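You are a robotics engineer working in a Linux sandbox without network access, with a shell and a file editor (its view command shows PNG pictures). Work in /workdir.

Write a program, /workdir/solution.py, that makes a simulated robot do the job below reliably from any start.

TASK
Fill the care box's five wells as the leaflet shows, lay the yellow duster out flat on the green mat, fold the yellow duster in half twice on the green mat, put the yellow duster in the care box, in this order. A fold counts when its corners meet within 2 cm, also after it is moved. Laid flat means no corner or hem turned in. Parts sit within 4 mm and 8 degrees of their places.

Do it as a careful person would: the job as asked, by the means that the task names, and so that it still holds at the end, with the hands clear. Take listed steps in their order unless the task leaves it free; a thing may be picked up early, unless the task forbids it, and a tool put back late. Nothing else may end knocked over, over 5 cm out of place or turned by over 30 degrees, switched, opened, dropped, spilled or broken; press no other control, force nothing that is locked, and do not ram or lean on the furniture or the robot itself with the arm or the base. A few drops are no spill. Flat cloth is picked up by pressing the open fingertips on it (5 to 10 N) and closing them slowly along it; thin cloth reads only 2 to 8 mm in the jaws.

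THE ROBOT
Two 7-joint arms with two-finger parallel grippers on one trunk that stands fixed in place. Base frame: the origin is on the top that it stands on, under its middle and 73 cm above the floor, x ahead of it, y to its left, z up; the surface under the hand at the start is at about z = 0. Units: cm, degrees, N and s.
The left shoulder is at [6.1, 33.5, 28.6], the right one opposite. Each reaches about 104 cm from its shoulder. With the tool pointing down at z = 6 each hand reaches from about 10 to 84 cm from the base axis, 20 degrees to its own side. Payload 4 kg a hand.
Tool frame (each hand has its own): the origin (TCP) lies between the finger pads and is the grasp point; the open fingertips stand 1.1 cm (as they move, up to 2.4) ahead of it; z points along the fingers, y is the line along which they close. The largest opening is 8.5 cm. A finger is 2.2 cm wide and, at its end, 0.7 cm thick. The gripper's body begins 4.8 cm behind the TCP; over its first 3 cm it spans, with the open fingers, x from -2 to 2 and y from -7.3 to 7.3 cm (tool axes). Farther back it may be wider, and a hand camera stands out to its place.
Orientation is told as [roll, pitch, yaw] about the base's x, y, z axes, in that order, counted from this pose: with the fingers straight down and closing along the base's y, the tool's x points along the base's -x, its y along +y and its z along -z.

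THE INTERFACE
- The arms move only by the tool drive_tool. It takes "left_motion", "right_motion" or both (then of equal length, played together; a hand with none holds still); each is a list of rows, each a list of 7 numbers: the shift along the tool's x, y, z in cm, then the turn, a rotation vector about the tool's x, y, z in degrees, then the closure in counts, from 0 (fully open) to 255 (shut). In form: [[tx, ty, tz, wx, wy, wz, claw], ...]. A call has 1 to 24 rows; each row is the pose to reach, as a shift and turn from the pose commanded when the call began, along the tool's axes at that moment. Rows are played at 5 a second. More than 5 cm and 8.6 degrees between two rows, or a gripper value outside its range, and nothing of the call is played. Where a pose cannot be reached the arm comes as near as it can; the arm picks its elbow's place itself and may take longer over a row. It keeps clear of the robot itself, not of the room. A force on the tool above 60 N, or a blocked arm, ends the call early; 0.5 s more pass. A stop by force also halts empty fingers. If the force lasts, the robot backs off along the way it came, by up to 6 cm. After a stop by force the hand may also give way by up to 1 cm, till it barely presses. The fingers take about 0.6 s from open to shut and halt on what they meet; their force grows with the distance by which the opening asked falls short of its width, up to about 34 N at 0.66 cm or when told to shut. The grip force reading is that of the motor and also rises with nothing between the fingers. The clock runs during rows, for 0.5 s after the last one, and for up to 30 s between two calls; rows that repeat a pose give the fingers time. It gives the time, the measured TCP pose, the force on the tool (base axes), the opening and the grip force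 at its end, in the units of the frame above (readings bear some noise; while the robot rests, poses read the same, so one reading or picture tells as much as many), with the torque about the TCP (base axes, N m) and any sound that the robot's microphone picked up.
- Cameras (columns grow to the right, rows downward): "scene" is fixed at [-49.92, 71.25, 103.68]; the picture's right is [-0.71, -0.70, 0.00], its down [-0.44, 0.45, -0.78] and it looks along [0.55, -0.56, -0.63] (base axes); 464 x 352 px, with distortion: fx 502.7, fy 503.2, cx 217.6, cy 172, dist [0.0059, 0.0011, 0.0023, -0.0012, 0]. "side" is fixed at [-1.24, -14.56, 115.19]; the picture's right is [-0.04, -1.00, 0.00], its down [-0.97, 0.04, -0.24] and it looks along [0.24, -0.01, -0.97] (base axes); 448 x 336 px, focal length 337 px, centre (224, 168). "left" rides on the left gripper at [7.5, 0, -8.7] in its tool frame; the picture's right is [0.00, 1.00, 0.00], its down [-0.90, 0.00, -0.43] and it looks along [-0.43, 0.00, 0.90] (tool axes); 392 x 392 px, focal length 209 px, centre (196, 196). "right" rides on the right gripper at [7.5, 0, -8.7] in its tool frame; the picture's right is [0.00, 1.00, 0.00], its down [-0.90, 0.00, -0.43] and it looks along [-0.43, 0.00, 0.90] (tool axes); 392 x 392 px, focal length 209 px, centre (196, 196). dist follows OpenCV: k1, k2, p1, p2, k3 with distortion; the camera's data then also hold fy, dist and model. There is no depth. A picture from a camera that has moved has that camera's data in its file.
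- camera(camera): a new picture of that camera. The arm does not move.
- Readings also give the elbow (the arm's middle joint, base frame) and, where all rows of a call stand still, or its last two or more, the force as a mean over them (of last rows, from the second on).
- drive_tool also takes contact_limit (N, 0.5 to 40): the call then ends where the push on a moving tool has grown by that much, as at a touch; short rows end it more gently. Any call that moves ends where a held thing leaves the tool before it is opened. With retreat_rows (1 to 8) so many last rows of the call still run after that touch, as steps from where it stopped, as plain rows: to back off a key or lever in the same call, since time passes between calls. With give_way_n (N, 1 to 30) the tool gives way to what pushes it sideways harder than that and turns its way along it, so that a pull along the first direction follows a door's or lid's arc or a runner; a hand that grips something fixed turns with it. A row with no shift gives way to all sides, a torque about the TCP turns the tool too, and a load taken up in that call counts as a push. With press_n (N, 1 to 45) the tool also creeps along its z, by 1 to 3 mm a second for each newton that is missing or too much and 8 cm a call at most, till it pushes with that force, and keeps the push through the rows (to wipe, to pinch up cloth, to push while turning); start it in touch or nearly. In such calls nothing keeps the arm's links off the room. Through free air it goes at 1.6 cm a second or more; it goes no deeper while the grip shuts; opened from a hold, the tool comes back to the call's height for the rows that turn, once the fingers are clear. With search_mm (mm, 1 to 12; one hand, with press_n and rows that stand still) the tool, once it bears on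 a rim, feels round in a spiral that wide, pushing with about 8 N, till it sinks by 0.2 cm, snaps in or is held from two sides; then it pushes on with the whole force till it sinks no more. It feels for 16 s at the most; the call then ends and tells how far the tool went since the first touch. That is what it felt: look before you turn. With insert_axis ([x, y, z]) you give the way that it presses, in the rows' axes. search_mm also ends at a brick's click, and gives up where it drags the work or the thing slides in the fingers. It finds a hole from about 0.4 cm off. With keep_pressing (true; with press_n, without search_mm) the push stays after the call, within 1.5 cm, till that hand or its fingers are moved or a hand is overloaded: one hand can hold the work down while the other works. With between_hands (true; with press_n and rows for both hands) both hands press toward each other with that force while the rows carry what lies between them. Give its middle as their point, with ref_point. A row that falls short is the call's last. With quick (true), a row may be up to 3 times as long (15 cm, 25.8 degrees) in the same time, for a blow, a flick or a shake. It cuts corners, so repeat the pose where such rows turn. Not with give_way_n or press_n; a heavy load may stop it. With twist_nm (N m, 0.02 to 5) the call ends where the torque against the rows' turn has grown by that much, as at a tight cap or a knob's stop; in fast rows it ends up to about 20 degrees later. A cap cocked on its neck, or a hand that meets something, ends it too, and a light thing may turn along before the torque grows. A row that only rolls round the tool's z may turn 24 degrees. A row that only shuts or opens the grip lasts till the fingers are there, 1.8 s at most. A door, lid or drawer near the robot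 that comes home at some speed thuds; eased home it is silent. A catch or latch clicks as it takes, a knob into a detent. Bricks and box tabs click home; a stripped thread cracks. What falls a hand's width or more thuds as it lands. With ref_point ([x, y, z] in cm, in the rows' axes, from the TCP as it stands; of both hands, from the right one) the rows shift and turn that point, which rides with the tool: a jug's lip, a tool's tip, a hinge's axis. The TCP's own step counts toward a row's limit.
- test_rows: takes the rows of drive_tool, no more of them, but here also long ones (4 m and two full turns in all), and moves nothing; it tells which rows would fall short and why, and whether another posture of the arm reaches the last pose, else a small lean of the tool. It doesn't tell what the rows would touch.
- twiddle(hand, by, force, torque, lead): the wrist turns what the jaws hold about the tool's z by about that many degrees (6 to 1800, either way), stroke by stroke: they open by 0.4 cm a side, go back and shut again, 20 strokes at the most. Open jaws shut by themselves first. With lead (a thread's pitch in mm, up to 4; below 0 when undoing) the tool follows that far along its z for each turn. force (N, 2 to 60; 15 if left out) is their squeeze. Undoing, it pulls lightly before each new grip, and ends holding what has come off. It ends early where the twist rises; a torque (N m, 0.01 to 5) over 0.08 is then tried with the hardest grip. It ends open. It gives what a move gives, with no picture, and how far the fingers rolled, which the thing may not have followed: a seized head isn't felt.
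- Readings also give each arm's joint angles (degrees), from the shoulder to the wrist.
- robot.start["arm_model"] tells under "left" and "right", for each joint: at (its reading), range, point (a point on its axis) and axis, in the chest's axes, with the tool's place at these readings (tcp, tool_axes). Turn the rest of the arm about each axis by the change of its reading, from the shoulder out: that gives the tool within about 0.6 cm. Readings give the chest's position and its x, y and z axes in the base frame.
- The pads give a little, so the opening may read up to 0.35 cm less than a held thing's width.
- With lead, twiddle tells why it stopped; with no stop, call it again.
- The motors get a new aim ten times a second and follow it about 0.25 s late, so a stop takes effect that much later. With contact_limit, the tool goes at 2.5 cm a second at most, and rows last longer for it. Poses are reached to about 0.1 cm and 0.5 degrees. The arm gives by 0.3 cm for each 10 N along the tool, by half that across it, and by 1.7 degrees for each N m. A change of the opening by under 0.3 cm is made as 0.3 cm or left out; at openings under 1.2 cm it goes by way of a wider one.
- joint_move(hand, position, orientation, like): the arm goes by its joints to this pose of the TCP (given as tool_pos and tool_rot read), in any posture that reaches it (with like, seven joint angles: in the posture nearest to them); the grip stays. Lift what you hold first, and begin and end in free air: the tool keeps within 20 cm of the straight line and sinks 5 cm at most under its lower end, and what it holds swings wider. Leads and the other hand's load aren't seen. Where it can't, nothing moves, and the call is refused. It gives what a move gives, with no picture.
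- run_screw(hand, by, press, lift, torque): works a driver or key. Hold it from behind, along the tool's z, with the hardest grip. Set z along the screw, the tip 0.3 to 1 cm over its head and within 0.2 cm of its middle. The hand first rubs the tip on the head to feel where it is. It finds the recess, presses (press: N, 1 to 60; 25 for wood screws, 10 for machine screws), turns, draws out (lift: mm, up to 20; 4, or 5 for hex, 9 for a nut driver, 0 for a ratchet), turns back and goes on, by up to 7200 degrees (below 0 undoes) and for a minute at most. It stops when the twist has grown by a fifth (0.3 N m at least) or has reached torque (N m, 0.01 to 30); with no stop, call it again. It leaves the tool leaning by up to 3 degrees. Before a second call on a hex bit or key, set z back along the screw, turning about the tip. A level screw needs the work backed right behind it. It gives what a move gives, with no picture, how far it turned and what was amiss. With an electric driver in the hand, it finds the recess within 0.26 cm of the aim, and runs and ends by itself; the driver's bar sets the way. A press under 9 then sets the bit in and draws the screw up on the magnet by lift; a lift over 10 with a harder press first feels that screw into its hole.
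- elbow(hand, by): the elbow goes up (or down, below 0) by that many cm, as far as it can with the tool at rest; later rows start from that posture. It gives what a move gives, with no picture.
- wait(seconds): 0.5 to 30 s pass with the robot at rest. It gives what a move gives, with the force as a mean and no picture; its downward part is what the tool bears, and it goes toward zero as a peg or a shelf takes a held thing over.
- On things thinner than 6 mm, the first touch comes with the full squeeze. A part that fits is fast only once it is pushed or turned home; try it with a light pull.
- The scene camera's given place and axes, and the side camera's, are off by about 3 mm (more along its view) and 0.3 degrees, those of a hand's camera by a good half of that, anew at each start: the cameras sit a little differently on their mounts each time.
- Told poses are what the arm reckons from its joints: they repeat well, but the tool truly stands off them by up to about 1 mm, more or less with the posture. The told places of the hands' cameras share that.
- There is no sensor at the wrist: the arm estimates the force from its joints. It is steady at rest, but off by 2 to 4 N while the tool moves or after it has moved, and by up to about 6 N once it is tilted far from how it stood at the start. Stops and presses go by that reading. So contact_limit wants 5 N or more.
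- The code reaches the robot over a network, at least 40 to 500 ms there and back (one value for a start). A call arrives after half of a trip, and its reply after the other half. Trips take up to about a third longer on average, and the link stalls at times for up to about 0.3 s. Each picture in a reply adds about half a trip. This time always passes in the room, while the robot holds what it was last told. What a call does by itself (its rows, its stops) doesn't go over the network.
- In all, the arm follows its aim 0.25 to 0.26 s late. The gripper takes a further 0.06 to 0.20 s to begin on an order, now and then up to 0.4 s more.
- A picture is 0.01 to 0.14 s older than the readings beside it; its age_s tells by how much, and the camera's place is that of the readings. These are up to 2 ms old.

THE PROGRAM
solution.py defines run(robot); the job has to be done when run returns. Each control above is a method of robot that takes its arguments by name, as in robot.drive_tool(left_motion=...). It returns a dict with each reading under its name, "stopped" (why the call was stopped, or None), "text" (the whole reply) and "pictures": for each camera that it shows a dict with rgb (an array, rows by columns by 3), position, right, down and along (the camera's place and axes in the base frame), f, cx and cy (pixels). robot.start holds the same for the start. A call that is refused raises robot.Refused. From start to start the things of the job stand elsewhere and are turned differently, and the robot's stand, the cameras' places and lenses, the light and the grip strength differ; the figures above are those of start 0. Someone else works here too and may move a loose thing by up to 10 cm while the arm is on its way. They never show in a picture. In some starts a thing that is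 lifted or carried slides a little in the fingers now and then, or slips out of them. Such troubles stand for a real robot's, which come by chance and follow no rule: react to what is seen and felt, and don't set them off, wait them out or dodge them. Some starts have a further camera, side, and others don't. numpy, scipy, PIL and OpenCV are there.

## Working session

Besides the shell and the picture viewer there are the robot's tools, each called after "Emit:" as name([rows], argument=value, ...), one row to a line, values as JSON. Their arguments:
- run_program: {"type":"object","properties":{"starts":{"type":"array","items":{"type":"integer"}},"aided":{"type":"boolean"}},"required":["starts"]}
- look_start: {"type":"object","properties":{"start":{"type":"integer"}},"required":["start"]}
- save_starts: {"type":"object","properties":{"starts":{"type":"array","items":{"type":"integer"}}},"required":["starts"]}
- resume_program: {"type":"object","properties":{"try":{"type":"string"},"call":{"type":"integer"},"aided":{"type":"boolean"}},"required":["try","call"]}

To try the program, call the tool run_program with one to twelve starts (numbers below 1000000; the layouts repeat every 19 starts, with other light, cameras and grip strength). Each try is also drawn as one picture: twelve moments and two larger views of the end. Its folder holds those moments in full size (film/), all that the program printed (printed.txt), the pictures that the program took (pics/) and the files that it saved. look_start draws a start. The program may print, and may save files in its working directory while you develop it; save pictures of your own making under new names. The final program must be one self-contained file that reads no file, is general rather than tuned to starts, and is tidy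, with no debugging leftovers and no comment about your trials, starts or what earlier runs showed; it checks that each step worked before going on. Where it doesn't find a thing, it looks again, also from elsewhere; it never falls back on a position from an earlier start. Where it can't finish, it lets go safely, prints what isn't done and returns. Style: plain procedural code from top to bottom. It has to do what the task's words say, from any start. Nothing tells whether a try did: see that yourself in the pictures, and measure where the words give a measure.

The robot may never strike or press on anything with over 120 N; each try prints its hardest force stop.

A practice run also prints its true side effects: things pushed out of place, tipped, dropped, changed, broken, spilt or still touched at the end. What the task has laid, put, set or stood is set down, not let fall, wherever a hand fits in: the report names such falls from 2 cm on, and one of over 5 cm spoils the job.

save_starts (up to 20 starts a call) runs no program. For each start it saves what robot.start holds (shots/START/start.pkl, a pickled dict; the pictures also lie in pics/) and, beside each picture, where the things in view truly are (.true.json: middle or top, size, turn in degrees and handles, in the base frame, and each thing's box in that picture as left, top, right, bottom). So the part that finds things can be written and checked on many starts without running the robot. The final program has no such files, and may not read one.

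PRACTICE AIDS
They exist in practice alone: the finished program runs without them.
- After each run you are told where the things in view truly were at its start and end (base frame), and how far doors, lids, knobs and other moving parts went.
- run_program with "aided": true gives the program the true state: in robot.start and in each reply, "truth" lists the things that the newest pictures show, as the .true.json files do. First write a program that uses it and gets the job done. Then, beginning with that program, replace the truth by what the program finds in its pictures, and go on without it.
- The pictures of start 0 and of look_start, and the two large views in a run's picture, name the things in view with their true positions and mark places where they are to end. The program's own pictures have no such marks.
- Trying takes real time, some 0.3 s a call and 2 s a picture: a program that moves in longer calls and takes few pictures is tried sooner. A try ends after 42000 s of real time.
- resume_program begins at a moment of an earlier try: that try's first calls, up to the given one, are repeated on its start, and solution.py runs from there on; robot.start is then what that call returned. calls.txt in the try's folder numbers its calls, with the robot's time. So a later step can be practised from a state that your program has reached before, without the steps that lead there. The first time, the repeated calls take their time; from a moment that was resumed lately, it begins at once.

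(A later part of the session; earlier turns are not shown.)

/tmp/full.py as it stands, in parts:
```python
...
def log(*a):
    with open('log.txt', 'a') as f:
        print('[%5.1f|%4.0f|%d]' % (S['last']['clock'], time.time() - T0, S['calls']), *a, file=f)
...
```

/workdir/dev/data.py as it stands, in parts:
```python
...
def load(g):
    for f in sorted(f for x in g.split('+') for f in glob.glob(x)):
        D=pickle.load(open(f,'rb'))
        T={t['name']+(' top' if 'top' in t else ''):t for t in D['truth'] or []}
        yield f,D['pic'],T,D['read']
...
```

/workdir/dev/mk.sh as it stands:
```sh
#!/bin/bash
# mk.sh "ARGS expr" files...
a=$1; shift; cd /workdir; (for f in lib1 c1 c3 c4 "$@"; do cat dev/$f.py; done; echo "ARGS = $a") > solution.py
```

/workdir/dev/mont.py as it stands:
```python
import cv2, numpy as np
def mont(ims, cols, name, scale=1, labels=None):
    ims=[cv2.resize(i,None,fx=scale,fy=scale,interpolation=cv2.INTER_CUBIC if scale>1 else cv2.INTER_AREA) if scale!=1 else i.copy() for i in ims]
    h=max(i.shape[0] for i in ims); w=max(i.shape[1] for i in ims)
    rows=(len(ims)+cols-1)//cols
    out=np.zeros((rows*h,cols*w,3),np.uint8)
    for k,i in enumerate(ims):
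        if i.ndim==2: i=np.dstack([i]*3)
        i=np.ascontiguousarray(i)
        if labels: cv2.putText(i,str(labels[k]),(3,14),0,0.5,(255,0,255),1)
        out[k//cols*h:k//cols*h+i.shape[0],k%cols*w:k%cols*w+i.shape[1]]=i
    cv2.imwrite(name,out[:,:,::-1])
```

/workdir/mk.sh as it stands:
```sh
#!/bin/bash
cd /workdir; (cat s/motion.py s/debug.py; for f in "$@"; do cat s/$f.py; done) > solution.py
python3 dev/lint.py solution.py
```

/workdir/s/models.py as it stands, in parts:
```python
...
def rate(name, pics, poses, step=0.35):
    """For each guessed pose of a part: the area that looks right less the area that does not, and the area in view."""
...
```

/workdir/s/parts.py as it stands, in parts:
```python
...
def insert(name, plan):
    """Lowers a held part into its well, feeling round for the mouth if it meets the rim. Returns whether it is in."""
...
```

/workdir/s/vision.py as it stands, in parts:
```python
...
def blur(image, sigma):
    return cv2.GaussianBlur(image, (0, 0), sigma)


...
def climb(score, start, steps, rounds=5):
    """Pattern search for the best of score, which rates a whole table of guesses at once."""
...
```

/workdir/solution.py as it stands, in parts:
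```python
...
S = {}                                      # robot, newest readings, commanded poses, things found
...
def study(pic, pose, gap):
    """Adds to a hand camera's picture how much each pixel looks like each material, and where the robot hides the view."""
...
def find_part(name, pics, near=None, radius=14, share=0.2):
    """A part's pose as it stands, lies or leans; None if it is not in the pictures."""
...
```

```bash
cd /workdir && ls -l --time-style=+%H:%M runs/068*/film.png runs/068_start135/solution.py | awk '{print $6,$7}' | tr '\n' ' '; echo; ls runs/068_start146/pics | grep png | tr '\n' ' '; echo; head -c 1500 runs/068_start146/calls.txt; echo; cat s/models.py
```

```text
00:00 runs/068_start135/film.png 18:06 runs/068_start135/solution.py 00:00 runs/068_start136/film.png 00:00 runs/068_start137/film.png 00:00 runs/068_start138/film.png 00:00 runs/068_start139/film.png 00:00 runs/068_start140/film.png 00:00 runs/068_start141/film.png 00:00 runs/068_start142/film.png 00:00 runs/068_start143/film.png 00:00 runs/068_start144/film.png 00:00 runs/068_start145/film.png 00:00 runs/068_start146/film.png 
000_left.png 000_right.png 000_scene.png 000_side.png 002_left.png 003_right.png 005_right.png 011_right.png 015_left.png 025_left.png 038_left.png 041_left.png 048_left.png 056_left.png 072_right.png 088_left.png 094_right.png 098_right.png 104_left.png 107_left.png 118_right.png 121_right.png 127_left.png 133_right.png 138_left.png 142_left.png 145_left.png 167_left.png 178_left.png 191_right.png 194_right.png 202_left.png 208_right.png 213_left.png 216_left.png 219_left.png 243_right.png 248_left.png 251_left.png 257_right.png 262_left.png 265_left.png 268_left.png 280_left.png 286_right.png 293_left.png 296_right.png 299_right.png 302_right.png 
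1 1.6 s drive_tool
2 1.8 s camera
3 2.1 s camera
4 4.7 s drive_tool
5 4.9 s camera
6 6.7 s drive_tool
7 17.3 s joint_move
8 18.4 s wait
9 18.6 s camera
10 29.4 s joint_move
11 30.6 s wait
12 30.8 s camera
13 34.5 s test_rows
14 37.7 s drive_tool
15 37.9 s test_rows
16 38.4 s test_rows
17 38.5 s test_rows
18 42.0 s drive_tool
19 42.9 s drive_tool
20 43.1 s camera
21 44.6 s drive_tool
22 45.9 s drive_tool
23 47.2 s drive_tool
24 49.7 s drive_tool
25 52.1 s drive_tool
26 53.6 s drive_tool
27 56.1 s drive_tool
28 56.2 s test_rows
29 59.5 s drive_tool
30 59.7 s camera
31 60.2 s test_rows
32 61.7 s drive_tool
33 61.9 s camera
34 64.1 s test_rows
35 64.3 s test_rows
36 64.5 s test_rows
37 68.6 s drive_tool
38 69.5 s drive_tool
39 69.7 s camera
40 71.2 s drive_tool
41 73.7 s drive_tool
42 76.1 s drive_tool
43 79.2 s drive_tool
44 80.5 s drive_tool
45 80.7 s camera
46 82.5 s drive_tool
47 83.9 s drive_tool
48 85.2 s drive_tool
49 88.8 s drive_tool
50 90.9 s drive_tool
51 91.2 s test_rows
52 96.3 s drive_tool
53 96.5 s test_rows
54 96.7 s test_rows
55 96.9 s test_rows
56 99.3 s drive_tool
57 100.3 s drive_tool
58 100.4 s camera
59 101.9 s drive_tool
60 103.2 s drive_tool
61 104.5 s drive_tool
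62 109.0 s drive_tool
63 110.7 s drive_tool
64 115.6 s drive_tool
65 118.5 s drive_tool
66 118.7 s test_rows
67 122.9 s drive_tool
68 123.1 s test_rows
69 127.7 s drive_tool
70 127.9 s camera
71 128.2 s test_rows
72 132.9 s drive_tool
73 133.1 s test_rows
74 137.6 s drive_tool
75 137.8 s camera
76
# ---------------------------------------------------------------- finding the parts

def pot(colour):
    bands = [(0, 0, 'white'), (1, 0, 'white'), (1, 0.4, colour), (1, 0.8, 'white'), (1, 3.3, colour),
             (1, 4.0, 'white'), (1, 4.5, colour), (1, 5.6, colour), (0, 5.6, None)]
    return dict(size=(3.4, 3.4, 5.6), bare=3.25, colour=colour, profile=bands)


# For each part: its size, the height left bare under the fingertips when it is gripped, its telling
# colour, and its profile as (share of its width, height, material from there on).
PARTS = {
    'jar': dict(size=(4.8, 4.8, 4.8), bare=3.15, colour='gold', profile=[
        (0, 0, 'gold'), (1, 0, 'gold'), (1, 0.7, 'white'), (1, 2.4, 'gold'), (1, 4.8, 'gold'), (0, 4.8, None)]),
    'bottle': dict(size=(3.6, 3.6, 10.6), bare=4.2, colour='amber', profile=[
        (0, 0, 'amber'), (1, 0, 'amber'), (1, 1.8, 'white'), (1, 5.3, 'amber'), (1, 6.6, 'amber'),
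        (0.55, 8.9, 'black'), (0.55, 10.6, 'black'), (0, 10.6, None)]),
    'green pot': pot('sage'),
    'blue pot': pot('blue'),
    'cork': dict(size=(4.5, 2.4, 7.0), bare=4.4, colour='cork', profile=[
        (0, 0, 'cork'), (1, 0, 'cork'), (1, 7.0, 'cork'), (0, 7.0, None)]),
}


def section(name, step):
    """A part's cross-section: its corners, the middles of its sides and their normals, scaled by length."""
    a, b = PARTS[name]['size'][:2]
    corners = ring(ORIGIN, a / 2, 0, int(np.pi * a / step) + 1) if a == b else frame(ORIGIN, 0, a, b, 0, step)
    sides = np.roll(corners, -1, 0) - corners
    return corners, corners + sides / 2, np.cross(sides, UP)


def skin(name, step):
    """Patches of a part's surface about its middle: places, normals scaled by area, materials."""
    size, profile = PARTS[name]['size'], PARTS[name]['profile']
    places, normals, materials = [], [], []
    for (r0, z0, material), (r1, z1, _) in zip(profile, profile[1:]):
        count = int(np.ceil(np.hypot((r1 - r0) * size[1] / 2, z1 - z0) / step))
        for f in (np.arange(count) + 0.5) / count:
            r = r0 + f * (r1 - r0)
            _, middles, outs = section(name, step / max(r, 0.3))
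            places.append(r * middles + (z0 + f * (z1 - z0) - size[2] / 2) * UP)
            normals.append(((z1 - z0) * outs - (r1 - r0) * np.outer((middles * outs).sum(axis=1), UP)) * r / count)
            materials += [material] * len(middles)
    return np.vstack(places), np.vstack(normals), np.array(materials)


SKINS = {(name, step): skin(name, step) for name in PARTS for step in (0.8, 0.35)}


def part_axes(poses):
    """Axes of a part for each pose (x, y, z, heading, tilt, spin); its top points along the heading as it tilts."""
    return Rot.from_euler('ZYZ', np.atleast_2d(poses)[:, 3:], degrees=True).as_matrix()


def half_height(name, axes):
    size, up = np.array(PARTS[name]['size']), np.abs(axes[:, 2])
    if size[0] == size[1]:
        return (np.hypot(up[:, 0], up[:, 1]) * size[0] + up[:, 2] * size[2]) / 2
    return up @ size / 2


def resting(name, poses):
    """The poses with their heights set so that the part touches what is under it."""
    return np.column_stack([poses[:, :2], floor_under(poses) + half_height(name, part_axes(poses)), poses[:, 3:]])


def rate(name, pics, poses, step=0.35):
    """For each guessed pose of a part: the area that looks right less the area that does not, and the area in view."""
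    places, normals, materials = SKINS[name, step]
    axes = part_axes(poses).transpose(0, 2, 1)
    points, facing = poses[:, None, :3] + places @ axes, normals @ axes
    weights = np.where(materials == PARTS[name]['colour'], 1, 0.4) * (points[..., 2] > floor_under(poses)[:, None])
    gain, seen = np.zeros(len(poses)), np.zeros(len(poses))
    for pic in pics:
        ray, uv = pic['position'] - points, project(pic, points)
        area = np.maximum((ray * facing).sum(axis=2), 0) * pic['position'][2] ** 2 / np.maximum(ray[..., 2], 3) ** 3
        area *= sample(pic['open'], uv) * weights
        right = sum((area[:, materials == m] * sample(pic['maps'][m], uv[:, materials == m])).sum(axis=1)
                    for m in set(materials))
        whole = area.sum(axis=1)
        gain += np.maximum(2 * right - whole, -0.3 * whole)
        seen += whole
    return gain, seen


def find_part(name, pics, near=None, radius=14, share=0.2):
    """A part's pose as it stands, lies or leans; None if it is not in the pictures."""
    xs, ys = np.arange(-3, S['box'][0][0] + 10), np.arange(-66, S['mat'][0][1] + 12)
    places, hint = grid(xs, ys, 0), 0
    places[:, 2] = floor_under(places) + 3.5
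    for pic in pics:
        plan = sample(pic['maps'][PARTS[name]['colour']] * pic['open'], project(pic, places.reshape(len(xs), -1, 3)))
        hint = np.maximum(hint, blur(plan, 1.2) - blur(plan, 4))
    hint = hint.ravel() * (1 if near is None else np.hypot(*(places - near[:3])[:, :2].T) < radius)
    hint *= np.min([np.hypot(*(places - foot)[:, :2].T) for foot in (ORIGIN, *SHOULDER.values())], axis=0) > 6
    places = places[np.argsort(-hint)[:min(300, int((hint > 0.06).sum()))]]
    if not len(places):
        return None
    if name == 'cork':
        kinds = [[(a, tilt, spin) for a in range(0, 180, 20)] for tilt, spin in ((0, 0), (90, 0), (90, 90))]
    else:
        kinds = [[(0, 0, 0)], [(0, 180, 0)]] + [[(a + b, 90, 0) for a in range(0, 180, 30)] for b in (0, 180)]
    found = []
    for kind in kinds:
        poses = resting(name, np.array([[*p, *angles] for p in places for angles in kind]))
        pose = poses[np.argmax(rate(name, pics, poses, 0.8)[0])]
        pose, gain = climb(lambda guesses: rate(name, pics, resting(name, guesses))[0], pose,
                           [0.5, 0.5, 0, 8 * (len(kind) > 1), 0, 0], 4)
        pose = resting(name, pose[None])[0]
        found.append((gain * (1 if pose[4] == 0 else 0.88), pose))
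        if pose[4] == 90 and len(pics) > 1:
            pose, gain = climb(lambda guesses: rate(name, pics, guesses, 0.8)[0], pose, [0.6, 0.6, 0.6, 8, 10, 0], 3)
            if pose[2] - half_height(name, part_axes(pose))[0] > -0.5:
                found.append((0.76 * gain, pose))
    pose = max(found, key=lambda f: f[0])[1]
    gain, seen = rate(name, pics, pose[None])
    S['fit'] = (gain[0], gain[0] / (seen[0] + 1e-6), [round(f[0], 1) for f in found])  #D
    expected = near is not None and dist(pose, near) < 1
    return pose if gain[0] > max(2.5, (0.05 if expected else share) * seen[0]) and dist(pose, ORIGIN) > 5.5 else None


def part_edges(name, eye):
    """Points on the edges of a part as seen from eye, in its own axes, and the edges' directions."""
    size, profile = PARTS[name]['size'], np.array([p[:2] for p in PARTS[name]['profile'][1:-1]])
    corners, middles, outs = section(name, 0.15)
    front = ((eye - middles) * outs).sum(axis=1) > 0
    points, directions = [], []
    for r, z in profile:
        shown = front | (z == size[2])
        points.append(r * middles[shown] + (z - size[2] / 2) * UP)
        directions.append(np.cross(UP, outs[shown]))
    levels = np.arange(0.1, size[2], 0.15)
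    levels = levels[np.interp(levels, profile[:, 1], profile[:, 0]) == 1]
    for corner in corners[front != np.roll(front, 1)]:
        points.append(corner + np.outer(levels - size[2] / 2, UP))
        directions.append(np.tile(0.15 * UP, (len(levels), 1)))
    return np.vstack(points), np.vstack(directions)


def unspeckled(tone):
    """A picture's tone with the specks of cork wiped out, and a further channel that tells where they were."""
    def morph(image, kind, size):
        return cv2.morphologyEx(image, kind, np.ones((size, size)))

    rough = morph(morph(morph(tone[..., 2].copy(), cv2.MORPH_GRADIENT, 5), cv2.MORPH_CLOSE, 5), cv2.MORPH_OPEN, 15)
    return np.dstack([0.3 * morph(tone, cv2.MORPH_CLOSE, 9), 4 * np.clip(morph(rough, cv2.MORPH_ERODE, 5), 0.08, 0.3)])


def fit_held(name, pic, middle, axes, R):
    """Middle and axes of a part in the jaws of a tool with axes R, from its edges in the hand camera's picture."""
    def posed(guesses):
        spun = Rot.from_rotvec(np.outer(guesses[:, 3], R[:, 1]), degrees=True).as_matrix() @ axes
        return middle + guesses[:, :1] * np.cross(R[:, 1], UP) + guesses[:, 1:2] * R[:, 1] + guesses[:, 2:3] * UP, spun

    plain = unspeckled(pic['tone']) if name == 'cork' else pic['tone']
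    guess = np.zeros(4)
    for reach in (4, 2, 1):
        (m,), (A,) = posed(guess[None])
        points, directions = part_edges(name, (pic['position'] - m) @ A)
        uv = project(pic, m + points @ A.T)
        along = project(pic, m + (points + directions) @ A.T) - uv
        length = np.linalg.norm(along, axis=1)
        across = reach * along[:, ::-1] * [1, -1] / length[:, None]
        weights = length * sample(cv2.erode(pic['open'], np.ones((5, 5))), uv[None])[0]
        tone = blur(plain, 0.6 * reach)

        def score(guesses):
            ms, As = posed(guesses)
            uv = project(pic, ms[:, None] + points @ As.transpose(0, 2, 1))
            step = np.linalg.norm(sample(tone, uv + across) - sample(tone, uv - across), axis=2)
            return np.sqrt(step + 0.03) @ weights / weights.sum() - np.abs(guesses) @ [0.08, 0.06, 0.2, 0.03]

        guess = climb(score, guess, np.array([0.06, 0.06, 0.06, 0.8]) * reach, 3)[0]
    S['guess'] = guess  #D
    return [x[0] for x in posed(guess[None])]
```

View /workdir/runs/068_start146/film.png

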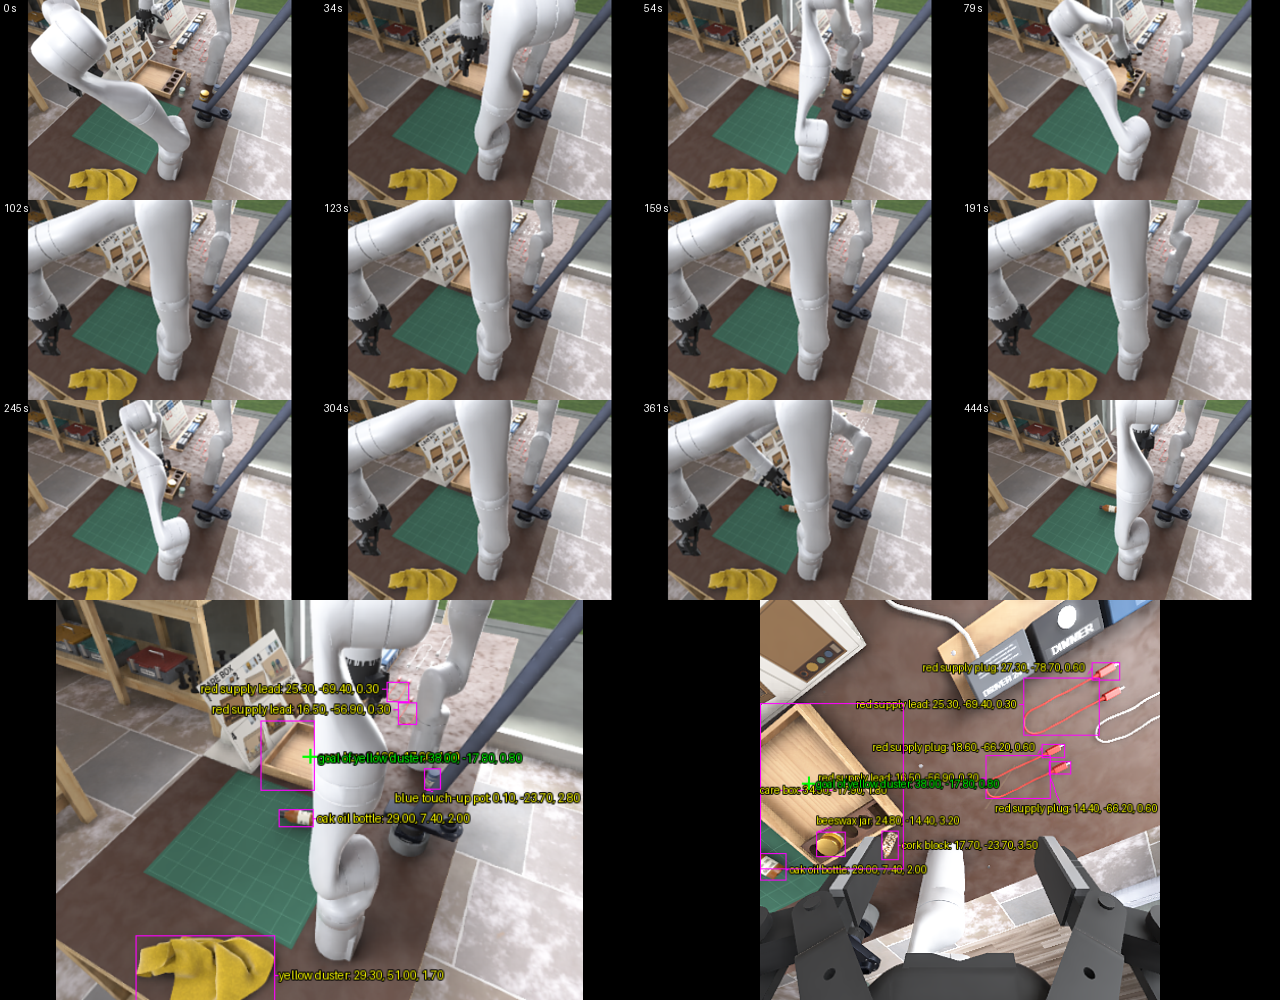

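```bash
cd /workdir && cat > dev/t75.py <<'E'
import sys,glob,cv2,numpy as np
sys.path.insert(0,'dev')
from mont import mont
d=sys.argv[1]; a,b=int(sys.argv[2]),int(sys.argv[3]); 
fs=[f for f in sorted(glob.glob('runs/%s/pics/*.png'%d)) if a<=int(f.split('/')[-1][:3])<=b]
mont([cv2.imread(f)[...,::-1].copy() for f in fs],int(sys.argv[4]),'v/a.png',float(sys.argv[5]),labels=[f.split('/')[-1][:-4] for f in fs])
E
python3 dev/t75.py 068_start146 72 302 8 0.5; cat runs/068_start146/pics/072_right.json | head -c 900
```

```text
{"position": [42.56, -45.86, 24.28], "right": [-0.2624, -0.965, -0.0038], "down": [-0.8713, 0.2353, 0.4306], "along": [-0.4146, 0.1163, -0.9026], "f": 209.4, "cx": 196.0, "cy": 196.0, "age_s": 0.045}
```

View /workdir/v/a.png

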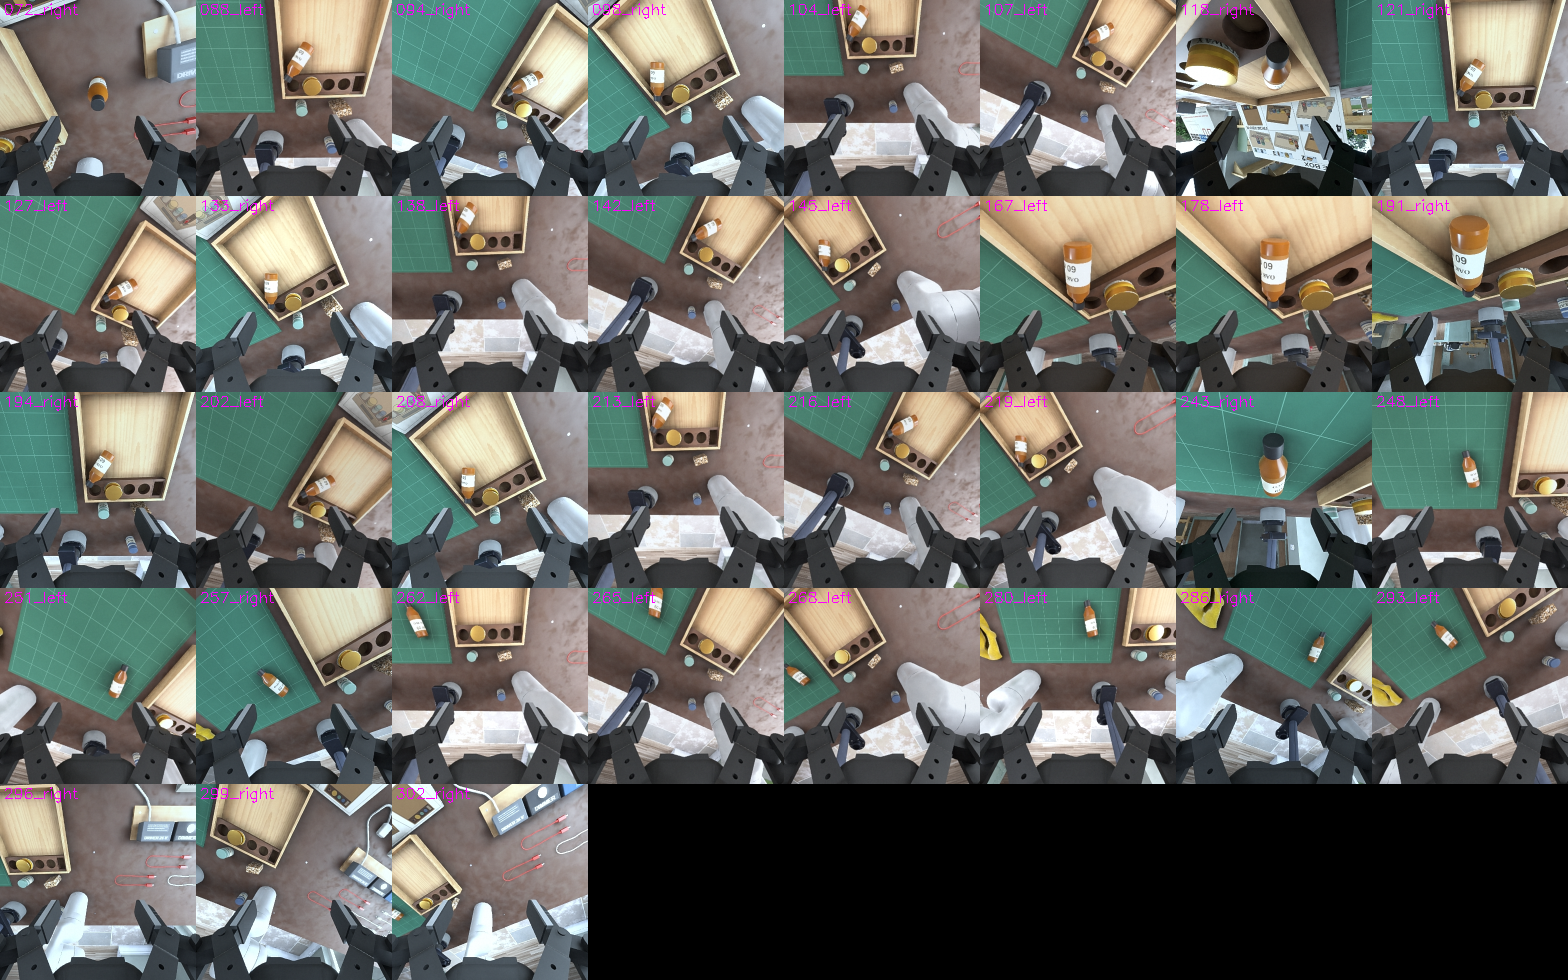

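```bash
cd /workdir && ./mk.sh vision places models parts cloth fold main; cat > dev/ld.py <<'E'
import sys,glob,json,cv2,numpy as np
sys.path.insert(0,'/workdir'); sys.path.insert(0,'/workdir/dev')
import solution as s
from mont import mont
np.set_printoptions(precision=2,suppress=True,linewidth=220)
s.log=lambda *a:None
def ld(run,n,gap=8.5):
    f=[f for f in glob.glob('/workdir/runs/%s/pics/%03d_*.png'%(run,n))][0]
    pic={k:(np.array(v) if isinstance(v,list) else v) for k,v in json.load(open(f[:-4]+'.json')).items()}
    pic['rgb']=cv2.imread(f)[...,::-1].copy()
    T=np.array([[0,1,0],[-0.9026,0,-0.4305],[-0.4305,0,0.9026]])
    R=np.stack([pic['right'],pic['down'],pic['along']],1)@T
    pic['pose']=(pic['position']-R@s.EYE,R)
    return s.study(pic,pic['pose'],gap)
E
cat > dev/t76.py <<'E'
from ld import *
r='068_start146'
s.S.update(mat=(np.array([34.5,18.5,0]),0.),box=(np.array([36,-18.5,0]),0.),parts={},seated=set())
for ns in ((88,94),(88,94,98),(104,107),(121,127,133),(248,251),(248,251,257),(280,286),(280,286,293)):
    pics=[ld(r,n) for n in ns]; print(ns,s.find_part('bottle',pics),s.S['fit'])
for n in (72,88,94,167,243,248,257):
    pic=ld(r,n); t=pic['tone']; m=(pic['rgb'][...,0]>1.35*pic['rgb'][...,1].astype(float))&(pic['rgb'][...,2]<0.55*pic['rgb'][...,1].astype(float))
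    print(n,m.sum(),np.percentile((t[...,0]-t[...,1])[m],[10,50,90]),np.percentile((t[...,2]-t[...,1])[m],[10,50,90]),pic['maps']['amber'][m].mean())
ims=[]
for n in (88,248,257):
    pic=ld(r,n); ims+=[pic['rgb'],(np.dstack([pic['maps'][k] for k in ('amber','white','black')])*255).astype(np.uint8)]
mont(ims,3,'/workdir/v/b.png',1)
E
cd dev; python3 t76.py; cd ..; python3 dev/t75.py 068_start145 0 999 9 0.42; ls runs/068_start145/pics/*.png | wc -l
```

```text
(88, 94) None (np.float64(2.8467780548800086), np.float64(0.042620433752319206), [-8.7, -12.2, 2.7, 7.4, -9.1])
(88, 94, 98) None (np.float64(3.4726711346159966), np.float64(0.03485732523852316), [-16.7, -22.2, -0.3, 8.3, -16.6])
(104, 107) [ 30.45 -10.19   3.65 147.    85.     0.  ] (np.float64(12.694892887189006), np.float64(0.2111200971036755), [-4.3, -9.1, 11.8, 14.0, -1.7, 3.2])
(121, 127, 133) None (np.float64(10.882715756696005), np.float64(0.10769271730025802), [-18.4, -19.7, 4.1, 16.5, -15.0])
(248, 251) None (np.float64(0.0), np.float64(0.0), [0.0, 0.0, 0.0, 0.0, -6.8, -5.1])
(248, 251, 257) None (np.float64(-0.2904183930278011), np.float64(-0.2999996901025927), [-1.9, -0.3, -5.7, -17.2])
(280, 286) None (np.float64(-1.2749680053223091), np.float64(-0.023400495295099497), [-8.0, -11.2, -1.0, 0.7, -8.5])
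(280, 286, 293) None (np.float64(5.133869867870615), np.float64(0.06372697824334038), [-13.3, -17.3, 4.6, 6.2, -9.7])
72 865 [0.32 0.42 0.47] [-1.05 -0.93 -0.66] 0.85896575
88 515 [0.33 0.45 0.48] [-0.81 -0.67 -0.51] 0.88964945
94 254 [0.27 0.37 0.41] [-0.94 -0.68 -0.53] 0.67517114
167 2760 [0.32 0.43 0.49] [-0.96 -0.79 -0.53] 0.84537077
243 846 [0.34 0.4  0.41] [-0.69 -0.65 -0.55] 0.9073667
248 444 [0.29 0.39 0.45] [-1.07 -0.64 -0.5 ] 0.7406795
257 340 [0.27 0.36 0.4 ] [-0.95 -0.71 -0.55] 0.6402247
43
```

View /workdir/v/a.png

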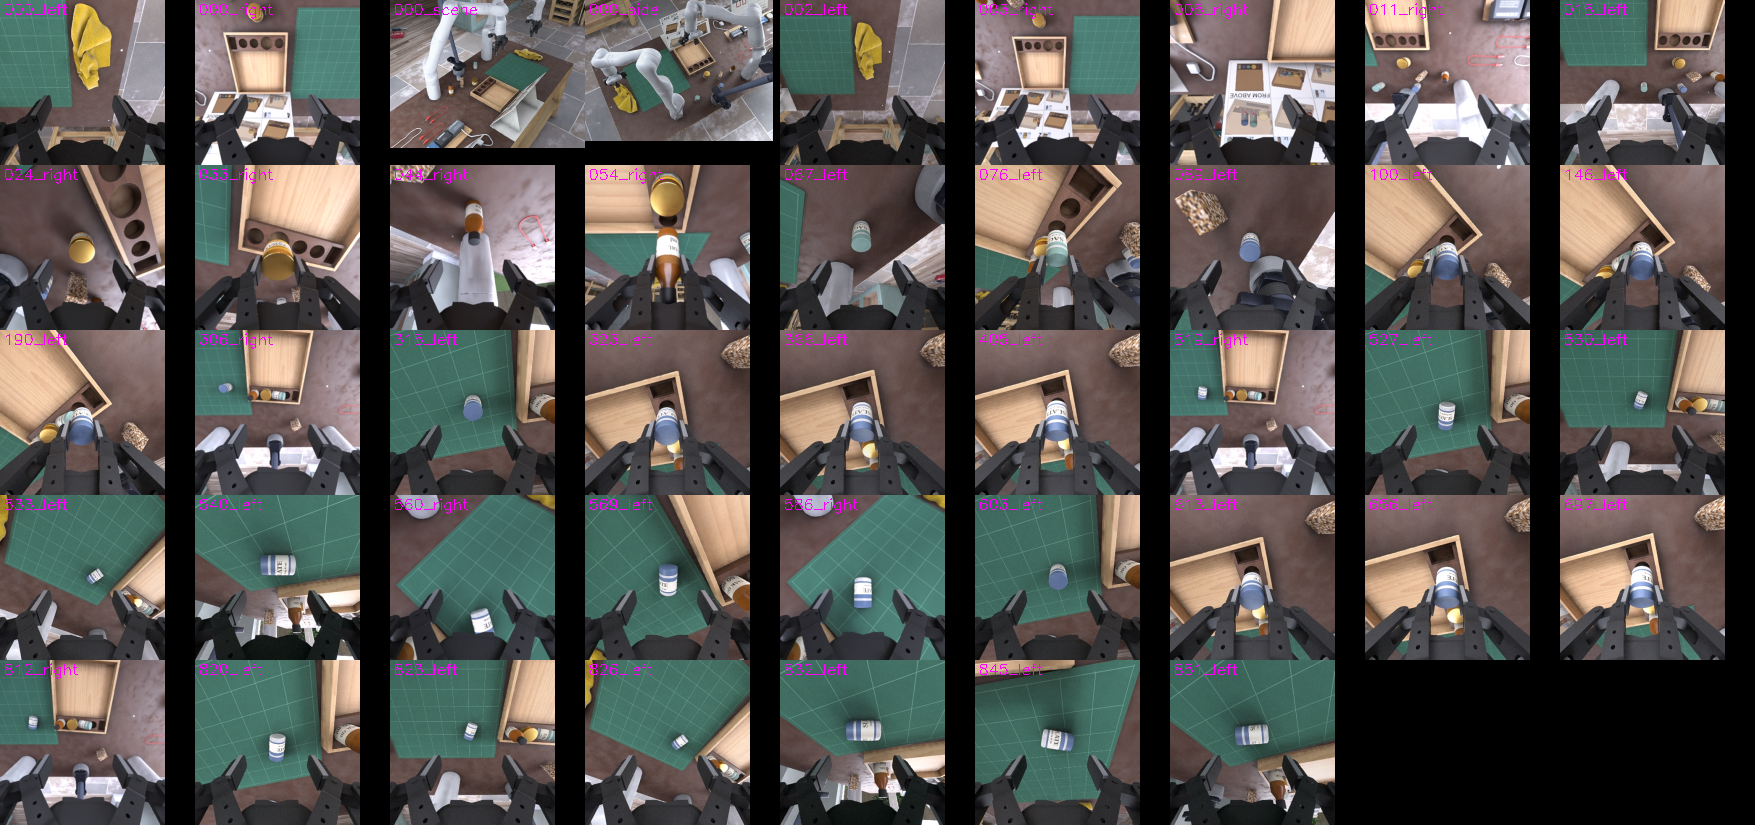

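```bash
cd /workdir && cat > dev/t77.py <<'E'
from ld import *
r='068_start145'
ims=[];lab=[]
for n,b in ((67,(96,96,296,296)),(76,(96,96,296,296)),(100,(96,96,296,296)),(190,(60,96,260,296)),(306,(110,90,270,250)),(519,(110,90,270,250)),(530,(232,100,392,260)),(540,(192,192,392,392))):
    pic=ld(r,n); ims.append(cv2.resize(pic['rgb'][b[1]:b[3],b[0]:b[2]],(380,380),interpolation=cv2.INTER_CUBIC)); lab.append(str(n)); print(n,pic['pose'][0],pic['pose'][1][:,2])
mont(ims,4,'/workdir/v/a.png',1,labels=lab)
E
cd dev; python3 t77.py; cd ..; sed -n 58,100p runs/068_start145/calls.txt | awk '{printf "%s:%s:%s ",$1,$2,substr($4,1,3)}'
```

```text
67 [ 7.59 13.39 10.63] [-0.17  0.3  -0.94]
76 [30.97 -4.93 12.8 ] [-0.17  0.3  -0.94]
100 [30.85 -9.18 12.59] [ 0. -0. -1.]
190 [30.6  -7.78 13.6 ] [-0.  0. -1.]
306 [33.59 -1.47 35.32] [-0. -0. -1.]
519 [33.66 -1.1  35.41] [ 0. -0. -1.]
530 [33.81 22.27 23.29] [-0.  0. -1.]
540 [31.61 23.53  8.51] [-0.17 -0.47 -0.87]
58:95.2:dri 59:99.2:dri 60:100.3:dri 61:101.5:dri 62:101.5:cam 63:103.2:dri 64:104.4:dri 65:105.5:dri 66:109.3:dri 67:111.8:dri 68:112.5:tes 69:112.6:tes 70:112.7:tes 71:114.8:dri 72:115.6:dri 73:115.7:cam 74:116.9:dri 75:118.1:dri 76:119.3:dri 77:121.8:dri 78:123.4:dri 79:127.6:dri 80:128.7:dri 81:129.9:dri 82:129.9:cam 83:131.6:dri 84:132.8:dri 85:133.9:dri 86:135.4:dri 87:136.2:dri 88:137.3:dri 89:138.5:dri 90:140.3:dri 91:141.0:dri 92:142.2:dri 93:143.3:dri 94:145.0:dri 95:145.8:dri 96:147.0:dri 97:148.1:dri 98:149.9:dri 99:150.7:dri 100:151.9:dri 
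```

View /workdir/v/a.png

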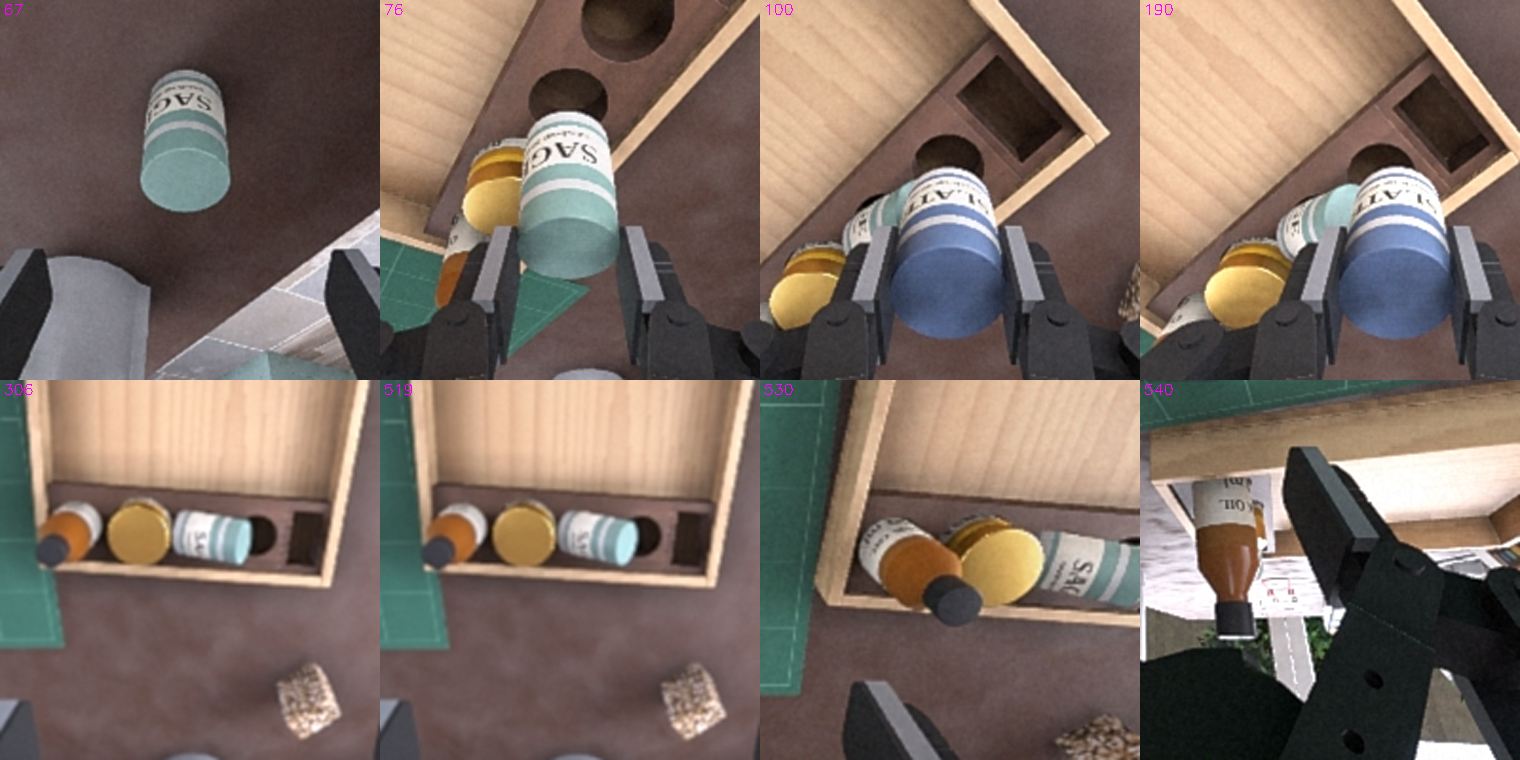

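View /workdir/v/b.png

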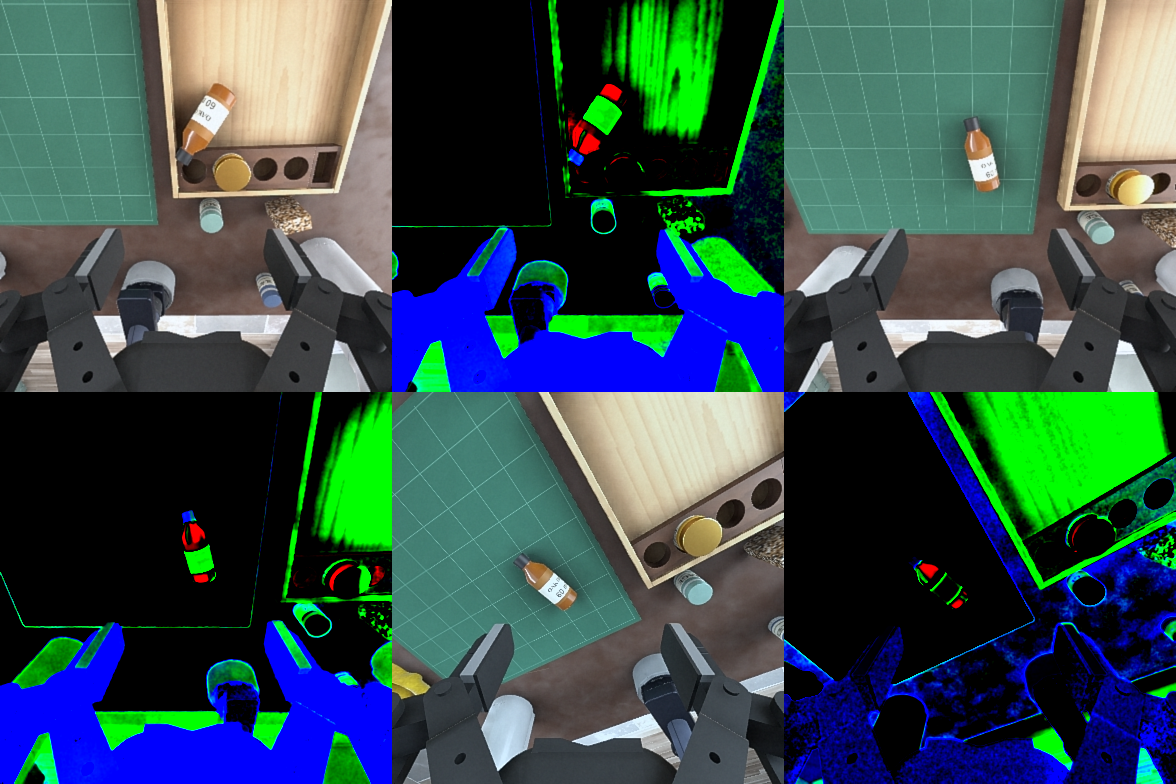

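```bash
cd /workdir && ls -ld --time-style=+%H:%M runs/068* | awk '{printf "%s ",$6}'; echo; ls dev | tr '\n' ' '; echo; ls shots | wc -l; cat > dev/t78.py <<'E'
from ld import *
import pickle
r='068_start146'
s.S.update(mat=(np.array([34.5,18.5,0]),0.),box=(np.array([36,-18.5,0]),0.),parts={},seated=set())
for n in (243,248,251,257,262,280,286,293):
    pic=ld(r,n); p,g=s.climb(lambda G:s.rate('bottle',[pic],G)[0],[29,7.4,2,15,90,0],[.4,.4,0,8,0,0],3); t=pic['tone']
    body=np.median(t[335:385,150:242].reshape(-1,3),axis=0)
    print(n,p,np.round(s.rate('bottle',[pic],p[None]),1).ravel(),'body',body-body[1],body[1])
# cast of the gripper body against that of the mat
rows=[]
for f in sorted(glob.glob('/workdir/runs/06[67]*/p*_fold1.pkl')+glob.glob('/workdir/runs/0[456]*/p*_fold2.pkl')):
    d=pickle.load(open(f,'rb')); rgb=d['pic']['rgb'].astype(np.float32); t=np.log(s.blur(rgb,0.7)+8); red,blue=t[...,0]-t[...,1],t[...,2]-t[...,1]
    m=(red<-0.25)&(blue>-0.4)&(blue<0.05); body=np.median(t[335:385,150:242].reshape(-1,3),axis=0)
    rows.append([body[0]-body[1],body[2]-body[1],body[1],np.median(red[m]),np.median(blue[m]),np.median(t[...,1][m])])
A=np.array(rows); print(len(A)); print(np.percentile(A,[0,5,50,95,100],axis=0)); print(np.corrcoef(A.T)[:3,3:]); print(np.polyfit(A[:,1],A[:,4],1))
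E
cd dev; python3 t78.py
```

```text
19:18 18:57 18:51 18:53 18:59 19:03 18:49 19:09 18:46 19:08 19:04 18:28 
c1.py c2.py c3.py c4.py c5.py clean.py cloth_032.py cloth_v1.py cloth_v2.py cloth_v3.py crop.py data.py e1.py e10.py e11.py e12.py e13.py e14.py e15.py e2.py e3.py e4.py e5.py e6.py e7.py e8.py e9.py fv.py kin.py ld.py lib0.py lib1.py lint.py mk.sh mock.py mock2.py mock3.py mock4.py mock5.py mock6.py mock7.py mock8.py mock9.py mont.py old_hem.py pm.py sol_032.py stats.pkl stats.py stats2.py t1.py t10.py t11.py t12.py t13.py t14.py t15.py t16.py t17.py t18.py t19.py t2.py t20.py t21.py t22.py t23.py t24.py t25.py t26.py t27.py t3.py t30.py t31.py t32.py t33.py t34.py t35.py t36.py t37.py t38.py t39.py t4.py t40.py t41.py t42.py t43.py t44.py t45.py t46.py t47.py t48.py t49.py t5.py t50.py t51.py t52.py t53.pkl t53.py t54.py t55.py t56.py t57.py t58.py t6.py t60.py t61.py t62.py t63.py t64.py t65.py t66.py t7.py t70.py t71.py t72.py t73.py t74.py t75.py t76.py t77.py t8.py t9.py 
19
243 [28.5  7.4  2.  13.  90.   0. ] [-6.7 54.8] body [-0.28  0.   -0.03] 3.6803994
248 [28.7  7.5  2.  13.  90.   0. ] [ 2.4 29.5] body [-0.03  0.    0.03] 4.1726084
251 [28.7  7.4  2.  13.  90.   0. ] [ 0.5 31.4] body [-0.03  0.    0.03] 4.1968336
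257 [33.3  3.   2.  65.  90.   0. ] [-8.4 28.1] body [-0.1   0.    0.07] 4.2790604
262 [28.7  7.3  2.  15.  90.   0. ] [ 5.7 31.4] body [-0.01  0.    0.03] 4.270087
280 [28.7  7.5  2.  13.  90.   0. ] [ 7.3 26.7] body [-0.03  0.    0.03] 4.2300005
286 [29. 13.  2. -1. 90.  0.] [-8.2 27.2] body [-0.12  0.    0.08] 4.1325073
293 [28.8  7.5  2.  13.  90.   0. ] [ 6.7 27. ] body [-0.02  0.    0.02] 4.200984
119
[[-0.05 -0.06  3.85 -0.52 -0.22  4.67]
 [-0.03 -0.02  3.92 -0.5  -0.18  4.71]
 [ 0.01  0.02  4.12 -0.46 -0.14  4.83]
 [ 0.05  0.07  4.31 -0.42 -0.1   4.98]
 [ 0.1   0.08  4.39 -0.38 -0.08  5.06]]
[[ 0.98 -0.62  0.06]
 [-0.68  0.98 -0.14]
 [ 0.02 -0.06  0.71]]
[ 0.9  -0.16]
```

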